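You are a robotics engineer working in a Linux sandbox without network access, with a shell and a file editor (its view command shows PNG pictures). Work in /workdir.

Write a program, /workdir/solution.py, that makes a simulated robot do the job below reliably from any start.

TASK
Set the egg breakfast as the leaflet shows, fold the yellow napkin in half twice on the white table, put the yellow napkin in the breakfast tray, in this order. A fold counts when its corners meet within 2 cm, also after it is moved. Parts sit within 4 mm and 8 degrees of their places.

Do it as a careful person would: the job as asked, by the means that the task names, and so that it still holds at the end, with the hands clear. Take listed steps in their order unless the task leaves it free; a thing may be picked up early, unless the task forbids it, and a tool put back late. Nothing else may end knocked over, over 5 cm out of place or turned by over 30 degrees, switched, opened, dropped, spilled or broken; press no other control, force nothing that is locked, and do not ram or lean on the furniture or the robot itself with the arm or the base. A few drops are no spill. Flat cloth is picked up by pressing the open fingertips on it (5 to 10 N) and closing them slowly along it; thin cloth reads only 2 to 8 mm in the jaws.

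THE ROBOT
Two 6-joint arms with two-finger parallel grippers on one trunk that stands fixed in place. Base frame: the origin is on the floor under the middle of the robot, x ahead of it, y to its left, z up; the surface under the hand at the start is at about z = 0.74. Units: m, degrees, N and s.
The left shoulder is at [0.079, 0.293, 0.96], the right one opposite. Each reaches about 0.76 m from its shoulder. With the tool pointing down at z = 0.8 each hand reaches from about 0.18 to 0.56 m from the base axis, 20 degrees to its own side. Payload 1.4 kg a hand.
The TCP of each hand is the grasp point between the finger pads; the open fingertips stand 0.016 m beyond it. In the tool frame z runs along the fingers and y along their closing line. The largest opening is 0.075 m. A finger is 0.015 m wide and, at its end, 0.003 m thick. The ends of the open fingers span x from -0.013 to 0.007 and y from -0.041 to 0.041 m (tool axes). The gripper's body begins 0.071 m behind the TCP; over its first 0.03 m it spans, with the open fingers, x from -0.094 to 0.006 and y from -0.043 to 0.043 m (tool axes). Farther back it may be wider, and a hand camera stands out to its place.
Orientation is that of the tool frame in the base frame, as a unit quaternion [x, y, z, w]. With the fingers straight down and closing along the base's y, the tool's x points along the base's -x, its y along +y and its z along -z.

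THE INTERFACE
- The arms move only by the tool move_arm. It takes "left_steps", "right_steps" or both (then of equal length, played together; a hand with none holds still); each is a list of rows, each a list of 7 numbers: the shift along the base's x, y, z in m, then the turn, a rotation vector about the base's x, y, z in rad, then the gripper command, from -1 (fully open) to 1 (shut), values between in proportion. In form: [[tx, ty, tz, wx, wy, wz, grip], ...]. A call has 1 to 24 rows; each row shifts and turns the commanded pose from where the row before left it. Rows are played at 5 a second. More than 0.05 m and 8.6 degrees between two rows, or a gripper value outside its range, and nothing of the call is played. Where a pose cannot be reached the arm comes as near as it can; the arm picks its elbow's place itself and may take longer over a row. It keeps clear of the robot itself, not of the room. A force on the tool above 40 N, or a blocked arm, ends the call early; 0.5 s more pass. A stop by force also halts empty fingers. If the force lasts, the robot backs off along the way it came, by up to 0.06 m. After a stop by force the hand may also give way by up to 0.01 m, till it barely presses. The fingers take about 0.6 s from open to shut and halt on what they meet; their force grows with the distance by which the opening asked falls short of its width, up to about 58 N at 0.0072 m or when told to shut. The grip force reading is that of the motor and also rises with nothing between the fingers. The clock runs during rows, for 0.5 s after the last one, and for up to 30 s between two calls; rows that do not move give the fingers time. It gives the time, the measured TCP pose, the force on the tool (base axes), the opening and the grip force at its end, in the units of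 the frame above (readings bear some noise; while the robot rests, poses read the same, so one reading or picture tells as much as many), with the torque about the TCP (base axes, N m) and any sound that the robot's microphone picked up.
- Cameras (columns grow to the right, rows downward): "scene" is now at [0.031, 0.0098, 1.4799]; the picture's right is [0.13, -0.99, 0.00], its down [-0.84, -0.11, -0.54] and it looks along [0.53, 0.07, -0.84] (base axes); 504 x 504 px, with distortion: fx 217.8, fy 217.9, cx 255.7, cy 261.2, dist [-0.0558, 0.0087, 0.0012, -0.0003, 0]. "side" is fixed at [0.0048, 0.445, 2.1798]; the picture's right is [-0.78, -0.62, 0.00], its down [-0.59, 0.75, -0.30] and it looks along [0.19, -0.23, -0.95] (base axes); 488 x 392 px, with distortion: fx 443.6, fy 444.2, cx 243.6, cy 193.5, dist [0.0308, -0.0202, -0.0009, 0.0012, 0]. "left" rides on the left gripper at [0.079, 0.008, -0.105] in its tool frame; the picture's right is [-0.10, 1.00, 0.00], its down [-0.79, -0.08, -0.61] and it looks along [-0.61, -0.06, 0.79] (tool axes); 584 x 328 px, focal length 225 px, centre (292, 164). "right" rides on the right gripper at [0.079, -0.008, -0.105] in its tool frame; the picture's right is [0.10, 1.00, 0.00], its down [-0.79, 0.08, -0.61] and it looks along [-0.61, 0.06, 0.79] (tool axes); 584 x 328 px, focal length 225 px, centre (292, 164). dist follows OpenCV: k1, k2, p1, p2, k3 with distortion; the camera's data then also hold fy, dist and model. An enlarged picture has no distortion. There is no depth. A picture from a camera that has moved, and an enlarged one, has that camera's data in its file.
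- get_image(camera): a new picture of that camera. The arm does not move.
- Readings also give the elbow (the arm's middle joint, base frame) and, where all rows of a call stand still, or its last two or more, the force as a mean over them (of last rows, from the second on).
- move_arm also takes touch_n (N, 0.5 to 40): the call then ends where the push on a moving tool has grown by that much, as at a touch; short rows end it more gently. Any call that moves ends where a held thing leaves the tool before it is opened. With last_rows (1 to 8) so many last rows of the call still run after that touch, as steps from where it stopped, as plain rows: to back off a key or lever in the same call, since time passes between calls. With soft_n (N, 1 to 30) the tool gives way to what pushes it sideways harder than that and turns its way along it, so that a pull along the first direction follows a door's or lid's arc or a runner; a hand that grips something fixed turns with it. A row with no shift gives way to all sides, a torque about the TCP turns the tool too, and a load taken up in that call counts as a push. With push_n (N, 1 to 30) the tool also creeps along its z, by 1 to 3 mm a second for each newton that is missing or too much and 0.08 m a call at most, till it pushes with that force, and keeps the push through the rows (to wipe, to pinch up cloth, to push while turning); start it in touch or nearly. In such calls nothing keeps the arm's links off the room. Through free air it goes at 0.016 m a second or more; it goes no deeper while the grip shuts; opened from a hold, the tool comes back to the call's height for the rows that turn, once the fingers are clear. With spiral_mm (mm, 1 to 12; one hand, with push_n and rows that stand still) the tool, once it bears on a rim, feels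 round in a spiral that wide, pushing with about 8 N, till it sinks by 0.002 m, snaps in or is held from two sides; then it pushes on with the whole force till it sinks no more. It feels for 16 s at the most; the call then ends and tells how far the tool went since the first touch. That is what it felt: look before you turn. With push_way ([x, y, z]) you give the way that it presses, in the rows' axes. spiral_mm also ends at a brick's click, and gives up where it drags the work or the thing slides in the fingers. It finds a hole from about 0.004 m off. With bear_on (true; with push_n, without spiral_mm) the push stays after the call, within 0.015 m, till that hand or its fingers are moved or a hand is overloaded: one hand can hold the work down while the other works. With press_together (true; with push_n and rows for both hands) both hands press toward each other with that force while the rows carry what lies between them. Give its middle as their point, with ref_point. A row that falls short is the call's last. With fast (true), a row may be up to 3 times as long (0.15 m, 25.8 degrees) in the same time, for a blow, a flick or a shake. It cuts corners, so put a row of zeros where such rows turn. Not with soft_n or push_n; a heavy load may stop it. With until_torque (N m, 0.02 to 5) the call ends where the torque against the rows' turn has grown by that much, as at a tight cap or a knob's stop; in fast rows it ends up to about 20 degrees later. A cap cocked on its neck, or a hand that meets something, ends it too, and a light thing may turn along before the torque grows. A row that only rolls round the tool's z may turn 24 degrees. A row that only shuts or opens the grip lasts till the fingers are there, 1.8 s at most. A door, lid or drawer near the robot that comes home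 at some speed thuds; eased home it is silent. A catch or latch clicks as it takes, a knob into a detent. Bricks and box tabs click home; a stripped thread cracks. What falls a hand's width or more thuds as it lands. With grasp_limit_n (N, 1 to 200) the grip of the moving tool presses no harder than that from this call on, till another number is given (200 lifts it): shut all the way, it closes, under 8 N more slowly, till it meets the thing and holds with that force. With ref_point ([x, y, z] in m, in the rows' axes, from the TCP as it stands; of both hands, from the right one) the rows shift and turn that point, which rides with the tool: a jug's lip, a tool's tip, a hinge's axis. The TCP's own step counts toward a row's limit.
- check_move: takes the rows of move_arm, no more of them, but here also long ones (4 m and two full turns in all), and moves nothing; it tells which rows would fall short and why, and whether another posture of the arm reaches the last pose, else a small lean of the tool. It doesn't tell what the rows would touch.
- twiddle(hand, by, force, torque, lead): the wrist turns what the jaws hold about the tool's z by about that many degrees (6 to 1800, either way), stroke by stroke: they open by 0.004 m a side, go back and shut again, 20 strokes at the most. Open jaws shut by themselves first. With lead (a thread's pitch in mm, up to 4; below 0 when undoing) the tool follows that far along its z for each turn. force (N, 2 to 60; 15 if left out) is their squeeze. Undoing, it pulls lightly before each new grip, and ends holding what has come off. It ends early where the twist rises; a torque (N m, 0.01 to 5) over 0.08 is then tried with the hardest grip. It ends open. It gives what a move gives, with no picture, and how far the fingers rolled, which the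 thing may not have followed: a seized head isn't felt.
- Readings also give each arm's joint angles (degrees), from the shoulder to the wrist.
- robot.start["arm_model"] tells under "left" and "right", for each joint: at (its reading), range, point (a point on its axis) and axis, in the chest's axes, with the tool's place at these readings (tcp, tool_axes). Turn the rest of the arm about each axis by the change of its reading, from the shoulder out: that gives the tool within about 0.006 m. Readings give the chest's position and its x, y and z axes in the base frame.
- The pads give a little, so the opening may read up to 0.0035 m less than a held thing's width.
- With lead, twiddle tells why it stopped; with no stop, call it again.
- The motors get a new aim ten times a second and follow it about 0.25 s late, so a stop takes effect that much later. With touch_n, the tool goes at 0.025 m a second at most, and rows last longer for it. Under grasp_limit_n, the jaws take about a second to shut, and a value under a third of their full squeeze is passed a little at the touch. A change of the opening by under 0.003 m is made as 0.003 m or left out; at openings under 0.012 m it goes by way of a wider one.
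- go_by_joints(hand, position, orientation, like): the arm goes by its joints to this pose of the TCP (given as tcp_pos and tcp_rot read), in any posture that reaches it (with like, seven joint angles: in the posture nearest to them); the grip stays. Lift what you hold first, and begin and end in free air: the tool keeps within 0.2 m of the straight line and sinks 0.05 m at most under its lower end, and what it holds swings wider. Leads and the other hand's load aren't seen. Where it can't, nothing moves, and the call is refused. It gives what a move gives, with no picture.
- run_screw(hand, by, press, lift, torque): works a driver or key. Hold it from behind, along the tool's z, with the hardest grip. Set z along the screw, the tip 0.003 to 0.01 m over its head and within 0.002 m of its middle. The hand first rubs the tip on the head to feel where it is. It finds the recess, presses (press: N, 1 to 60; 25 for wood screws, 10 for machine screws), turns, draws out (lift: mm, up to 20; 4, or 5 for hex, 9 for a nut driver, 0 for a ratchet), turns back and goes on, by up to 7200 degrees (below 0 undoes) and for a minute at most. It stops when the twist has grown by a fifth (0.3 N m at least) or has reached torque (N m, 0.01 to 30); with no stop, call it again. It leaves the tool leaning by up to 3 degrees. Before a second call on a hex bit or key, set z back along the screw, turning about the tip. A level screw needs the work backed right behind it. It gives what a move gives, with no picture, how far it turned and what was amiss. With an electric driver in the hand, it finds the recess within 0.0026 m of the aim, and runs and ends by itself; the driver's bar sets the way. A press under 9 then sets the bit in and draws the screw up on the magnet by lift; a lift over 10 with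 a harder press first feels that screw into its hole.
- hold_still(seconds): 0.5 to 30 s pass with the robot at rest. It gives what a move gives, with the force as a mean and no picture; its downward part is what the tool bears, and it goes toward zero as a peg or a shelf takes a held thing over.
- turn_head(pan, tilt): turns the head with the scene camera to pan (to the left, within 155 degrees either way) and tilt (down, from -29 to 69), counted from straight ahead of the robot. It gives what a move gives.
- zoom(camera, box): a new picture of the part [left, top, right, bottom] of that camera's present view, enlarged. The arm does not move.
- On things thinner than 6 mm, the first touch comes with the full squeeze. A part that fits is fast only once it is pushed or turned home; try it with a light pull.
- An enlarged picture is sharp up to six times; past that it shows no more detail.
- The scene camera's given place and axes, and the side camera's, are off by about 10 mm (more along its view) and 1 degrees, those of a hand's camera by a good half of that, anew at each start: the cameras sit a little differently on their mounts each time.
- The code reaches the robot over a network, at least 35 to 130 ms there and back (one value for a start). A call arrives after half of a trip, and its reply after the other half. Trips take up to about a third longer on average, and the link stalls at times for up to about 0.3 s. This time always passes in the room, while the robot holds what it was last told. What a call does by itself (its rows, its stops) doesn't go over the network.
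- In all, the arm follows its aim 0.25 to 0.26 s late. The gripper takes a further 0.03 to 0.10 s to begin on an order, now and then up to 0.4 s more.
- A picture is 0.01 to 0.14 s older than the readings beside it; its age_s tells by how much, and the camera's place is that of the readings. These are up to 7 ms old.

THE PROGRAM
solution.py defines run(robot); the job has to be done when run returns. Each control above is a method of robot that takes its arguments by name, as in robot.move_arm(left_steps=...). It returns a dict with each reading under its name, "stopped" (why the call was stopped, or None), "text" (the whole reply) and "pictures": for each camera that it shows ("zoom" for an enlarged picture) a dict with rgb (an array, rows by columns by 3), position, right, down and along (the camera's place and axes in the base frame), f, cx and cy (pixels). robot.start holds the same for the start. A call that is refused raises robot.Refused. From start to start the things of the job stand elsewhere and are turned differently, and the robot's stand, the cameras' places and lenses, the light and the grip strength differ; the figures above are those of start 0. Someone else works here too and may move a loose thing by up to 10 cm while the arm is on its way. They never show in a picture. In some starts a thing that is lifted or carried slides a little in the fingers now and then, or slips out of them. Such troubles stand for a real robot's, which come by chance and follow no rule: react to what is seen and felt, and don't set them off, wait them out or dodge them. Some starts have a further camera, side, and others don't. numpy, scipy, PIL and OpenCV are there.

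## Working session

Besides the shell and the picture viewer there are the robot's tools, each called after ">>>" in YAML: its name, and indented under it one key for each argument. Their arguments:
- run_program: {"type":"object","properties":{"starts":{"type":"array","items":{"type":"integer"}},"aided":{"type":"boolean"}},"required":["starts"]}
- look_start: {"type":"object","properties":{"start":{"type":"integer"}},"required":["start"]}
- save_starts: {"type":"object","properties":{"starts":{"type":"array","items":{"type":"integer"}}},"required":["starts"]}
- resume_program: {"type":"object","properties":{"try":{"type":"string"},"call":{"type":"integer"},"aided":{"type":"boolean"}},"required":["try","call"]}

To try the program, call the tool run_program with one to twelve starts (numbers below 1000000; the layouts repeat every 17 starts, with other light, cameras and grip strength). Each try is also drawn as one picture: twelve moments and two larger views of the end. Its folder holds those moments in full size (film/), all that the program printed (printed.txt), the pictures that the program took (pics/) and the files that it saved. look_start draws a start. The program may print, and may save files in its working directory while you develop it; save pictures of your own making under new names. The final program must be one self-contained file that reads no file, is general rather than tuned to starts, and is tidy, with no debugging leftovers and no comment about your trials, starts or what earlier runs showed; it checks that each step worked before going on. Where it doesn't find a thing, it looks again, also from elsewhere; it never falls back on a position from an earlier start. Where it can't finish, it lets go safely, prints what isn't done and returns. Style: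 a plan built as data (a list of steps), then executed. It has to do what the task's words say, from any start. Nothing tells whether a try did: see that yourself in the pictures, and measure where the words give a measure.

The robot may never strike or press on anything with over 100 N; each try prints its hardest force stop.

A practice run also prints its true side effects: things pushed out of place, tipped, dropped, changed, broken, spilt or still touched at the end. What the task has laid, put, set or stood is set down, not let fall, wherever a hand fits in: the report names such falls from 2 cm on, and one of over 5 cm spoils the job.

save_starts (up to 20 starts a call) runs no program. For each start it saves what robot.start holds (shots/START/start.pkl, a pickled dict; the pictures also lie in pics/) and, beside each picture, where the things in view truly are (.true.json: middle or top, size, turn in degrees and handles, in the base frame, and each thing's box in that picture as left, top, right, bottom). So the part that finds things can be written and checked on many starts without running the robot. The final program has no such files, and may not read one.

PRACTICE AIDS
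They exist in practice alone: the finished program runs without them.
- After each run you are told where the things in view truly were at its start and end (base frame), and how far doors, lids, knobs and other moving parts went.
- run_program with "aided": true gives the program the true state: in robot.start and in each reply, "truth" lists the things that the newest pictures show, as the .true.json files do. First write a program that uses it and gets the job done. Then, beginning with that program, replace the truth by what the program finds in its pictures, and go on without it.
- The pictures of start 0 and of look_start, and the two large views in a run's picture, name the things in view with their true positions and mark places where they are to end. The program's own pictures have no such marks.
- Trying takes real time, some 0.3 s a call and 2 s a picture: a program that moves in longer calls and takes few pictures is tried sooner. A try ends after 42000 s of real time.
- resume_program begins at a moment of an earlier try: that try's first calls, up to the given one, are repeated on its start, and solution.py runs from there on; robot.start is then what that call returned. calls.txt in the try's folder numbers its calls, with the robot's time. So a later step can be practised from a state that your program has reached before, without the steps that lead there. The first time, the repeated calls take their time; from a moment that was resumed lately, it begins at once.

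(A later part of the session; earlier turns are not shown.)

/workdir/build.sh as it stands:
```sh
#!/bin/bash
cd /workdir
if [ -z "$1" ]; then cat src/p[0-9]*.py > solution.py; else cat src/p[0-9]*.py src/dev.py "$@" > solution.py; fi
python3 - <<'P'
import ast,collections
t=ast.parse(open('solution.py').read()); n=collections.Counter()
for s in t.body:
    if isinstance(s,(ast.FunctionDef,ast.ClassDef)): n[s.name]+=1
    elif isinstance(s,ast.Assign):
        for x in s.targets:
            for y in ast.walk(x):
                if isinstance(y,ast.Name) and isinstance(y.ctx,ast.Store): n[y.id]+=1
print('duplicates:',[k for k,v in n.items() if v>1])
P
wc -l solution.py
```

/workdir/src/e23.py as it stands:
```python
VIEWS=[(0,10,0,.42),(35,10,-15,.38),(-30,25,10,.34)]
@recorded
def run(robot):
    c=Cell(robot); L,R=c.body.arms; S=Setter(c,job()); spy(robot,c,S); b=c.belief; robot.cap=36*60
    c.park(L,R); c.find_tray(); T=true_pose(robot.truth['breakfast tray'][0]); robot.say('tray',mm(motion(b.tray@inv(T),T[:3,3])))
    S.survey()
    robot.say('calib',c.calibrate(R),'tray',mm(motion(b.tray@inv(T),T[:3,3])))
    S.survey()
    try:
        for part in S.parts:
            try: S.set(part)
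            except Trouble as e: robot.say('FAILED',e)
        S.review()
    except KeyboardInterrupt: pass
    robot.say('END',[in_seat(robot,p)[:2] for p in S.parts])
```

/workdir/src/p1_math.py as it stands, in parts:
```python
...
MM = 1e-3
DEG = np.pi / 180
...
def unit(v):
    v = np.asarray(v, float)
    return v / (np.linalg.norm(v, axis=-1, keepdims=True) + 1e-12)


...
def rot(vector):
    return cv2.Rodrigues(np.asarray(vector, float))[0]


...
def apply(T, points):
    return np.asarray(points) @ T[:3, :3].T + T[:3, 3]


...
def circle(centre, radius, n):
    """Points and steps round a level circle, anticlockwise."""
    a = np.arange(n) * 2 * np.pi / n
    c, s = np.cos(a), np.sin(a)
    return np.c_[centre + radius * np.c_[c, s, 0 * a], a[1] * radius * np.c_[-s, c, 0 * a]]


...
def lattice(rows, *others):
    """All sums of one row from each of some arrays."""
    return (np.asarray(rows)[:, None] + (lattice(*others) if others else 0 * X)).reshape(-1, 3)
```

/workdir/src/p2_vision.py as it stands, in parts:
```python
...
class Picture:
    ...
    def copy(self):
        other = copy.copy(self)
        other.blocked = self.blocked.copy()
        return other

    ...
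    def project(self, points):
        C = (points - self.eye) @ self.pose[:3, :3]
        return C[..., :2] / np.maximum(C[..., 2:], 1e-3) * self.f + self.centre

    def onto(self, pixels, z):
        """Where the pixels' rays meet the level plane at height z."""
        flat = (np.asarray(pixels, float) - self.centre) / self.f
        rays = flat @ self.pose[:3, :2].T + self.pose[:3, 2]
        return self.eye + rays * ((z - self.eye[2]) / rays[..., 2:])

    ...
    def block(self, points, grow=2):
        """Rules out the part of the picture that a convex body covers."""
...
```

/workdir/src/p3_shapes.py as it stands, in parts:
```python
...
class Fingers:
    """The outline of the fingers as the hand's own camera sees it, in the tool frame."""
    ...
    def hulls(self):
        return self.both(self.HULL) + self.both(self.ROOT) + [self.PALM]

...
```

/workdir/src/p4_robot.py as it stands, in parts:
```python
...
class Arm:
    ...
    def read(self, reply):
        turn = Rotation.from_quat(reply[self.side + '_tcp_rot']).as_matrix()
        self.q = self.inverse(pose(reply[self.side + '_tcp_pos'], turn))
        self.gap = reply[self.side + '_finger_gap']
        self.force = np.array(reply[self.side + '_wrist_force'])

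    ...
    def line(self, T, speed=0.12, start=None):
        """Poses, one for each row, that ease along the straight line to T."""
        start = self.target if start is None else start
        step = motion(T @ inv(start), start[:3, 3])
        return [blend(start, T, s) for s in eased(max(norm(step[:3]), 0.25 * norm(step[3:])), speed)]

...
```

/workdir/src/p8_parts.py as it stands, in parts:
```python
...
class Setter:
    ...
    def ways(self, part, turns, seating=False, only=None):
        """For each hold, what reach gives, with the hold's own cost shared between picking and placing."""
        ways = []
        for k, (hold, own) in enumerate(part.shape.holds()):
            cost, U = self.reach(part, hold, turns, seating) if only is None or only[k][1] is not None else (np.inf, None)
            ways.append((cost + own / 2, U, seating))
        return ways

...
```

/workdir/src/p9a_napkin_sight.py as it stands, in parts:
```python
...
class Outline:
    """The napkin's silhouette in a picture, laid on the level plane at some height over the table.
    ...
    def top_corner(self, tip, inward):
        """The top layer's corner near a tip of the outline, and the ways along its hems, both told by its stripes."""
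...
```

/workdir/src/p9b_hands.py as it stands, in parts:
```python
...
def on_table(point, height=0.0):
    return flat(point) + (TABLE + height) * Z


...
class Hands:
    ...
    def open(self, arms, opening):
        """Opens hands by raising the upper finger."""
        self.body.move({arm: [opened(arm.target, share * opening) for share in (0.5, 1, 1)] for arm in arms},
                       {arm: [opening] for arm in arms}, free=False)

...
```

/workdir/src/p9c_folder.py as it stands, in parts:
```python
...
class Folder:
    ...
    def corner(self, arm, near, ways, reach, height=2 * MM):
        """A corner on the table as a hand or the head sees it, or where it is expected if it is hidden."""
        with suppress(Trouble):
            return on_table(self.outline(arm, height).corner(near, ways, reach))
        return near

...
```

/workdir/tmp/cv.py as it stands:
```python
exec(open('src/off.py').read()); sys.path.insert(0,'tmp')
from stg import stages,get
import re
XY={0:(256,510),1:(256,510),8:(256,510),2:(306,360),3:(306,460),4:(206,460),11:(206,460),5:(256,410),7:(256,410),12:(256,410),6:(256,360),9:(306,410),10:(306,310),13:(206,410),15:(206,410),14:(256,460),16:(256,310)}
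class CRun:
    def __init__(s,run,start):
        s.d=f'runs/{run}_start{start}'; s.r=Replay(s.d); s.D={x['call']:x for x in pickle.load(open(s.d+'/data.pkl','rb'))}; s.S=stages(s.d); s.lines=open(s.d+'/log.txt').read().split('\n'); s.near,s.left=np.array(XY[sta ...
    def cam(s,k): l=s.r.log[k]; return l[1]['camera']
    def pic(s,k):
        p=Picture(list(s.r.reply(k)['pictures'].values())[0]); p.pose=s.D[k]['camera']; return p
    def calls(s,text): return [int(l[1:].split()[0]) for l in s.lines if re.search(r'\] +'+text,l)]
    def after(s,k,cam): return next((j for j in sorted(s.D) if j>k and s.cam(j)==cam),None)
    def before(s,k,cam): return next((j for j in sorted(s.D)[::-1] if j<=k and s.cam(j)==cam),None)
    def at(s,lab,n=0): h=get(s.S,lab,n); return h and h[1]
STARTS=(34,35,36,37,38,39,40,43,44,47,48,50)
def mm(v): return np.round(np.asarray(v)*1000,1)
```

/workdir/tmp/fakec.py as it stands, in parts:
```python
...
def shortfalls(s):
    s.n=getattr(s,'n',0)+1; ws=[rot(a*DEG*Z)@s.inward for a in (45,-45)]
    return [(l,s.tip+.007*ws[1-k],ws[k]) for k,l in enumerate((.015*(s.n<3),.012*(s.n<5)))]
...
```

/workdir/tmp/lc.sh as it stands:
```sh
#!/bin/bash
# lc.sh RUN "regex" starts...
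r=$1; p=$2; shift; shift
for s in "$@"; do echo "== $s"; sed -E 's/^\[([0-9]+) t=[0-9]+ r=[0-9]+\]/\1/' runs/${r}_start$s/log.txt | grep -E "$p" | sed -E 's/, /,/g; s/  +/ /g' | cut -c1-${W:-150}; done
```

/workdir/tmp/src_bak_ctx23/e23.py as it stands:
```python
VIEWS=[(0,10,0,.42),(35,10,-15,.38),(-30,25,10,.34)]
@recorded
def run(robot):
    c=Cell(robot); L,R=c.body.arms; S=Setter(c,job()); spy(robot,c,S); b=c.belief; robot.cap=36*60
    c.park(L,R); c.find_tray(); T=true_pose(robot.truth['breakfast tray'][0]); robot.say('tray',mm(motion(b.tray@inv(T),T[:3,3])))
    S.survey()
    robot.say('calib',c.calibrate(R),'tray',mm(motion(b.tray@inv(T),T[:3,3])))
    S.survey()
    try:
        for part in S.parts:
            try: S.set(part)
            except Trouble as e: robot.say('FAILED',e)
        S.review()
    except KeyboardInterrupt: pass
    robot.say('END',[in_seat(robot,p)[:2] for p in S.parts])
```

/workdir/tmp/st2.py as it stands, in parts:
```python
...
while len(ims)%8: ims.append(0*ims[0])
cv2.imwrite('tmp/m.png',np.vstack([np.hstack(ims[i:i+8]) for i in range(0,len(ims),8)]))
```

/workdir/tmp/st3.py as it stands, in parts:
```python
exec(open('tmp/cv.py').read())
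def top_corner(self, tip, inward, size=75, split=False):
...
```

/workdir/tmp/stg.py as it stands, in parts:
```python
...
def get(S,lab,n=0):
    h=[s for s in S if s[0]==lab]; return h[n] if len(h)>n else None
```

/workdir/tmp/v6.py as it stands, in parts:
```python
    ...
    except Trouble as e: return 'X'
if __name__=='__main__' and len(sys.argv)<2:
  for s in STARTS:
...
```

```bash
cd /workdir; cat > tmp/st4.py <<'E'
# python3 tmp/st4.py RUN start:call ...  : rectified view with the fit of the current code
exec(open('tmp/cv.py').read())
import itertools
R={}; ims=[]
def load(run,s,k):
    r=R.get((run,s)) or R.setdefault((run,s),CRun(run,s)); k=max(j for j in r.D if j<=k and r.cam(j)!='scene'); side=r.cam(k); p=r.pic(k); D=r.D[k]; i=side=='right'
    for hull in Fingers(D['gaps'][i]).hulls(): p.block(apply(D['arms'][i],hull),3)
    white=r.__dict__.setdefault('w',{}).get(side)
    if white is None: white=r.w[side]=r.pic(next(j for j in sorted(r.D) if r.cam(j)==side)).white()
    n=sum(1 for l in r.lines if '] TIDY' in l and int(l[1:].split()[0])<=k)
    K=D['K'][[[1,2],[0,3],[0,3,2,1],[0,3,2,1]][n-1]]; floor=.006*(n==4)
    inward=unit([1,-1,0] if n in (1,4) else [1,1,0])
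    return r,p,white,K,floor,inward,n
if __name__=='__main__' and len(sys.argv)>2 and ':' in sys.argv[2]:
  for spec in sys.argv[2:]:
    s,ks=spec.split(':')
    for k in ks.split(','):
        r,p,white,K,floor,inward,n=load(sys.argv[1],int(s),int(k)); c=on_table(K.mean(0),floor+2*MM)+.025*inward
        g=np.linspace(60,-60,200)*MM; px=p.project(c+lattice(g[:,None]*X,g[:,None]*Y)).reshape(200,200,2).astype(np.float32)
        im=cv2.remap(p.rgb[...,::-1].copy(),px[...,0],px[...,1],cv2.INTER_CUBIC); q=lambda v:tuple(int(100-x/MM*200/120) for x in (v-c)[[1,0]]); t=''
        try:
            o=Outline(p,white,floor+2*MM); ways=[rot(a*DEG*Z)@inward for a in (45,-45)]
            for P in o.points: cv2.circle(im,q(P),0,(0,120,0))
            tip=o.corner(K.mean(0),(-ways[0],-ways[1]),.035); cv2.circle(im,q(tip),3,(0,120,0)); P,W=o.top_corner(tip,inward)
            for u in W: cv2.line(im,q(P),q(P+.06*u),(255,0,0),1)
            S=o.shortfalls(tip,inward); t=str([round(x[0]*1e3) for x in S])
            for x in S: cv2.circle(im,q(x[1]),2,(255,0,255))
        except Trouble as e: t=str(e)[13:25]
        for j,P in enumerate(K): cv2.circle(im,q(p.onto(p.project(P[None]),c[2])[0]),2,(0,0,255),-1 if j==len(K)-1 else 1)
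        cv2.putText(im,f'{s} {k} {t}',(2,12),0,.45,(0,0,255),1); ims.append(im)
  while len(ims)%8: ims.append(0*ims[0])
  cv2.imwrite('tmp/m.png',np.vstack([np.hstack(ims[i:i+8]) for i in range(0,len(ims),8)]))
E
python3 tmp/st4.py 035 238:155,157,163,166,186,311 239:110,117,118,120,122,141,143 240:162 241:107,109 242:214,216,222,223,225 243:117,119,123,126,135,144,150 && W=150 tmp/lc.sh 035 "TIDY|short|FOLD|IN tray" 244 247 248 251 252 254 | sed -e 's/\[\[.*\]\] \[\[/[[/' -e 's/\[\[[^ ]*\]\] 3-0/3-0/' | cut -c1-100
```

```text
== 244
101 TIDY left span 36 K12 u [-3,12] v [-4,-1] z [0,1] max 15
107 TROUBLE short the napkin's stripes are not to be seen
107 TIDY right span 36 K03 u [4,3] v [-3,1] z [0,3] max 5
115 short [17,1] K03 u [3,2] v [-4,-1] z [0,1] max 3
117 short [0,1] K03 u [3,2] v [-4,-1] z [0,1] max 3
118 short [0,1] K03 u [3,2] v [-4,-1] z [0,1] max 3
120 FOLD 1 3-0:[3,-1,1] 2-1:[14,-4,1] 
168 TIDY left span 28 K0321 u [5,3,10,6] v [-2,2,11,-1] z [0,3,3,3] max 14
175 short [2,0] K0321 u [7,4,12,9] v [-5,0,8,-5] z [0,3,3,2] max 14
177 FOLD 2 [[0,2,2],[13,5,3],[5,-3,3]] max 14 
221 TIDY right span 28 K0321 u [4,1,8,12] v [5,7,21,3] z [0,5,7,6] max 18
230 short [7,3] K0321 u [3,0,7,11] v [6,8,21,4] z [0,2,4,4] max 17
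233 IN tray [[8,2,4],[5,-15,4],[-3,-2,2]] max 17 
== 247
102 TIDY left span 22 K12 u [-2,4] v [-3,-3] z [0,0] max 6
108 short [8,0] K12 u [-3,3] v [-3,-4] z [0,0] max 6
110 short [6,0] K12 u [-3,3] v [-3,-4] z [0,0] max 6
117 short [3,0] K12 u [0,5] v [-3,-3] z [0,0] max 5
117 TIDY left span 28 K03 u [3,11] v [3,-1] z [0,1] max 9
124 short [8,0] K03 u [3,11] v [2,-2] z [0,0] max 9
126 short [8,2] K03 u [3,11] v [2,-2] z [0,0] max 9
135 short [7,1] K03 u [4,12] v [2,-4] z [0,0] max 10
137 short [7,1] K03 u [4,12] v [2,-4] z [0,0] max 10
145 short [4,1] K03 u [6,12] v [3,-4] z [0,0] max 9
147 FOLD 1 3-0:[-7,6,0] 2-1:[5,1,0] 
195 TIDY left span 22 K0321 u [5,9,7,10] v [2,-1,8,1] z [0,1,14,12] max 16
202 short [1,0] K0321 u [5,9,5,9] v [2,-1,7,1] z [0,1,8,7] max 11
204 FOLD 2 [[-1,4,7],[5,0,8],[-3,4,1]] max 11 
247 TIDY right span 36 K0321 u [3,9,3,11] v [-3,-5,2,-5] z [0,0,9,7] max 13
255 short [5,0] K0321 u [1,7,2,11] v [-2,-4,3,-4] z [0,0,6,5] max 11
258 IN tray [[10,2,5],[1,-5,6],[6,2,0]] max 11 
== 248
92 TIDY left span 22 K12 u [3,0] v [-2,2] z [0,1] max 5
98 short [3,4] K12 u [2,1] v [-2,2] z [0,0] max 4
98 TIDY right span 36 K03 u [2,2] v [0,1] z [0,1] max 1
106 short [4,29] K03 u [0,0] v [-1,-2] z [0,1] max 1
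108 TROUBLE short the napkin's stripes are not to be seen
110 FOLD 1 3-0:[-1,0,1] 2-1:[-2,-4,1] 
158 TIDY right span 36 K0321 u [1,2,7,5] v [8,5,6,5] z [0,0,15,16] max 17
165 short [0,8] K0321 u [1,2,0,4] v [8,4,10,5] z [0,0,6,8] max 9
167 short [0,5] K0321 u [1,2,0,4] v [8,4,10,5] z [0,0,6,8] max 9
175 short [0,0] K0321 u [0,0,-1,2] v [9,5,11,7] z [0,0,5,3] max 8
177 FOLD 2 [[-2,2,3],[2,-1,5],[-4,0,0]] max 8 
222 TIDY right span 22 K0321 u [2,3,4,10] v [3,-5,1,2] z [0,0,9,8] max 13
231 short [1,5] K0321 u [2,3,2,10] v [3,-5,2,4] z [0,0,6,4] max 12
234 IN tray [[8,-1,4],[0,1,6],[1,8,0]] max 12 
== 251
121 TIDY left span 36 K12 u [2,15] v [-3,-9] z [0,0] max 14
127 short [23,20] K12 u [2,15] v [-3,-9] z [0,0] max 14
129 TROUBLE short the napkin's stripes are not to be seen
129 TIDY left span 22 K03 u [10,3] v [0,6] z [0,5] max 10
135 short [4,6] K03 u [10,2] v [0,6] z [0,5] max 11
137 FOLD 1 3-0:[6,-8,5] 2-1:[12,7,0] 
183 TIDY left span 28 K0321 u [12,2,7,16] v [4,14,10,1] z [0,3,2,0] max 19
190 short [8,0] K0321 u [13,2,8,17] v [3,13,9,-1] z [0,0,0,0] max 21
192 short [9,0] K0321 u [13,2,8,17] v [3,13,9,-1] z [0,0,0,0] max 21
201 short [0,0] K0321 u [15,8,14,14] v [3,12,9,-3] z [0,1,1,0] max 16
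203 FOLD 2 [[-6,-1,0],[6,-1,1],[9,-7,1]] max 16 
247 TIDY right span 22 K0321 u [10,2,10,9] v [2,10,9,0] z [14,19,16,18] max 12
255 short [3,0] K0321 u [5,-3,5,3] v [4,9,11,3] z [0,1,2,2] max 10
258 IN tray [[-2,1,2],[0,-7,2],[-8,-6,1]] max 10 
== 252
111 TIDY left span 36 K12 u [1,4] v [2,1] z [0,11] max 11
117 short [6,3] K12 u [0,4] v [2,1] z [0,5] max 6
117 TIDY left span 28 K03 u [1,8] v [1,5] z [0,8] max 12
123 short [6,2] K03 u [1,7] v [0,4] z [0,5] max 9
125 FOLD 1 3-0:[4,7,5] 2-1:[4,1,5] 
179 TIDY left span 36 K0321 u [4,8,0,11] v [1,6,7,-1] z [0,6,7,7] max 13
185 short [8,0] K0321 u [5,10,1,13] v [0,4,5,-3] z [0,4,4,5] max 14
187 short [9,0] K0321 u [5,10,1,13] v [0,4,5,-3] z [0,4,4,5] max 14
196 short [7,0] K0321 u [9,13,6,16] v [-1,2,3,-5] z [0,4,4,4] max 13
198 short [7,0] K0321 u [9,13,6,16] v [-1,2,3,-5] z [0,4,4,4] max 13
206 short [8,0] K0321 u [12,17,10,20] v [-3,1,2,-5] z [0,3,5,4] max 13
208 short [8,0] K0321 u [12,17,10,20] v [-3,1,2,-5] z [0,3,5,4] max 13
217 short [7,0] K0321 u [16,20,13,25] v [-4,0,2,-7] z [0,4,4,4] max 15
219 short [8,0] K0321 u [16,20,13,25] v [-4,0,2,-7] z [0,4,4,4] max 15
227 FOLD 2 [[-4,9,4],[5,-2,4],[3,5,4]] max 14 
269 TIDY left span 28 K0321 u [-3,3,-3,11] v [-2,-1,1,-6] z [0,11,11,12] max 19
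276 IN tray [[14,4,12],[0,-3,11],[6,-1,11]] max 19 
== 254
115 TIDY left span 36 K12 u [-2,6] v [-2,-3] z [0,7] max 11
121 short [13,0] K12 u [-2,6] v [-2,-3] z [0,1] max 8
123 short [26,7] K12 u [-2,6] v [-2,-3] z [0,1] max 8
130 short [27,3] K12 u [1,10] v [-1,-2] z [0,2] max 9
132 short [27,6] K12 u [1,10] v [-1,-2] z [0,2] max 9
140 short [23,3] K12 u [5,12] v [0,-1] z [0,3] max 8
142 short [23,3] K12 u [5,12] v [0,-1] z [0,3] max 8
151 short [3,0] K12 u [10,14] v [1,0] z [0,1] max 4
151 TIDY right span 28 K03 u [3,14] v [0,-4] z [0,0] max 12
159 short [6,0] K03 u [2,13] v [-1,-5] z [0,1] max 11
161 short [6,0] K03 u [2,13] v [-1,-5] z [0,1] max 11
168 short [2,0] K03 u [5,13] v [-1,-6] z [0,1] max 9
170 FOLD 1 3-0:[-4,8,1] 2-1:[4,1,1] 
218 TIDY right span 28 K0321 u [3,10,8,20] v [1,-3,15,2] z [0,1,1,5] max 18
225 short [12,0] K0321 u [3,10,8,21] v [1,-3,14,1] z [0,1,1,1] max 18
227 short [9,0] K0321 u [3,10,8,21] v [1,-3,14,1] z [0,1,1,1] max 18
235 short [1,0] K0321 u [9,14,13,19] v [-3,-5,10,-1] z [0,1,1,1] max 15
237 FOLD 2 [[2,10,1],[13,3,1],[-2,5,1]] max 15 
282 TIDY right span 22 K0321 u [10,13,14,22] v [-7,-8,8,-3] z [5,5,5,3] max 16
290 short [7,0] K0321 u [7,9,11,19] v [-6,-6,10,-1] z [0,1,2,1] max 17
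293 IN tray [[12,-5,1],[4,-16,2],[2,0,1]] max 17 
```

View /workdir/tmp/m.png

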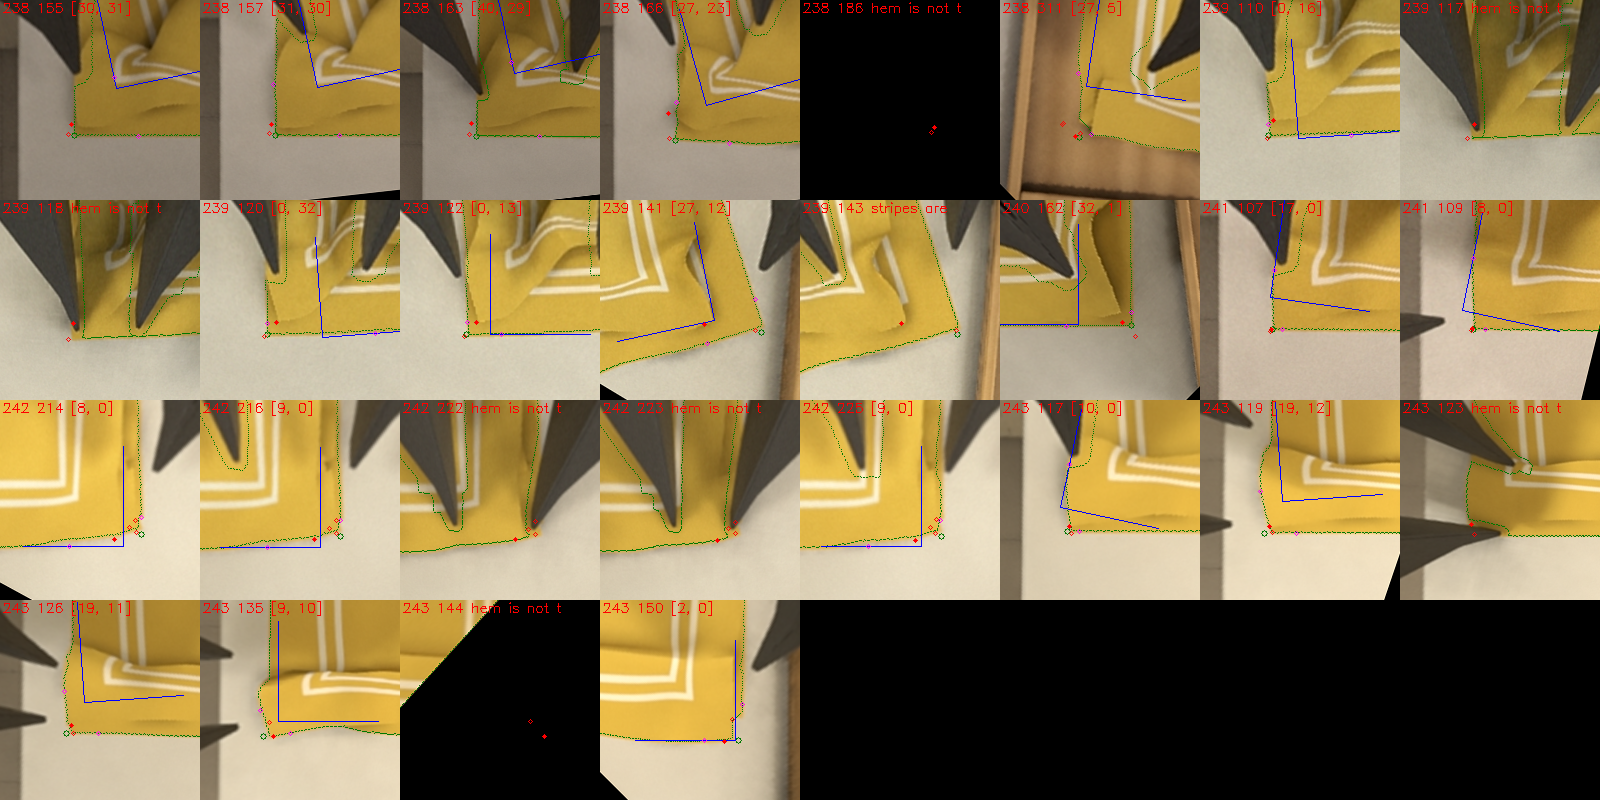

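```bash
cd /workdir; ./build.sh src/x_parts.py src/e23.py; grep -n "def find_tray" -A3 tmp/fakep.py; (N=9000 timeout 200 python3 tmp/fakep.py src/e23.py 3 2>&1 | tail -12 | cut -c1-160); ls -la --time-style=full-iso runs/035_start238/ | head -8; tail -1 runs/035_start238/log.txt | cut -c1-40
```

```text
duplicates: []
2843 solution.py
31:def find_tray(s):
32-    s.belief.put_tray(true_pose(s.body.robot.truth['breakfast tray'][0])); s.backdrop.pose=pose(s.belief.tray[:3,3]+.177*X); s.white=np.zeros(3)
33-Cell.find_tray=find_tray
34-def search(s,p):
[155 t=195 r=20]   sight [0.89] T0.90 err[-212.0, 210.4, 17.8] tilt 21/0 off[-0.0, 1.8, 15.3] 21d held[1.0, 0.0, 11.5] true[212.0, -208.6, -2.5]
[156 t=198 r=20]   insert 0.0 high 0.0 [212.0, -208.6, -2.5] 0 -8
[164 t=211 r=21]   judge wooden 0.0 [0.0, 0.0, 0.0, 0.0, 0.0, 0.0] [212.0, -208.6, -2.5] 0 -8
[164 t=211 r=21]   check [0.9] T0.90 err[-212.0, 208.6, 2.5] tilt 0/0 
[164 t=211 r=21] RESULT wooden egg spoon True [212.0, -208.6, -2.5] 0 -8 tray [0.502, -0.083]
[165 t=211 r=21]   judge salt s 0.0 [0.0, 0.0, 0.0, 0.0, 0.0, 0.0] [236.4, -30.9, -1.3] 0 -8
[165 t=211 r=21]   judge pepper 0.0 [0.0, 0.0, 0.0, 0.0, 0.0, 0.0] [249.7, -40.4, -1.3] 0 -8
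[165 t=211 r=21]   judge brown  0.0 [0.0, 0.0, 0.0, 0.0, 0.0, 0.0] [338.0, -201.8, -28.8] 0 -79
[165 t=211 r=21]   judge white  0.0 [0.0, 0.0, 0.0, 0.0, 0.0, 0.0] [114.9, -105.2, -24.8] 0 -8
[165 t=211 r=21]   judge wooden 0.0 [0.0, 0.0, 0.0, 0.0, 0.0, 0.0] [212.0, -208.6, -2.5] 0 -8
[165 t=211 r=21] END [([272.5, -179.5, -1.8], 0), ([104.5, -179.5, -1.8], 0), ([236.4, -30.9, -1.3], 0), ([249.7, -40.4, -1.3], 0), ([338.0, -201.8, -28.8], 0),

total 2468
drwxr-xr-x   4 agent agent    4096 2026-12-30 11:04:10.270235412 +0000 .
drwxr-xr-x 271 agent agent   12288 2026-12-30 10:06:30.230390799 +0000 ..
-rw-r--r--   1 agent agent    6341 1970-01-01 00:00:00.000000000 +0000 calls.txt
-rw-r--r--   1 agent agent  131159 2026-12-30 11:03:37.483033681 +0000 data.pkl
drwxr-xr-x   2 agent agent    4096 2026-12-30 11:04:10.214235415 +0000 film
-rw-r--r--   1 agent agent 1023587 1970-01-01 00:00:00.000000000 +0000 film.png
-rw-r--r--   1 agent agent 1160119 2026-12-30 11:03:37.478236885 +0000 log.pkl
[317 t=527 r=3477] bed [[-85, -64, 0], [
```

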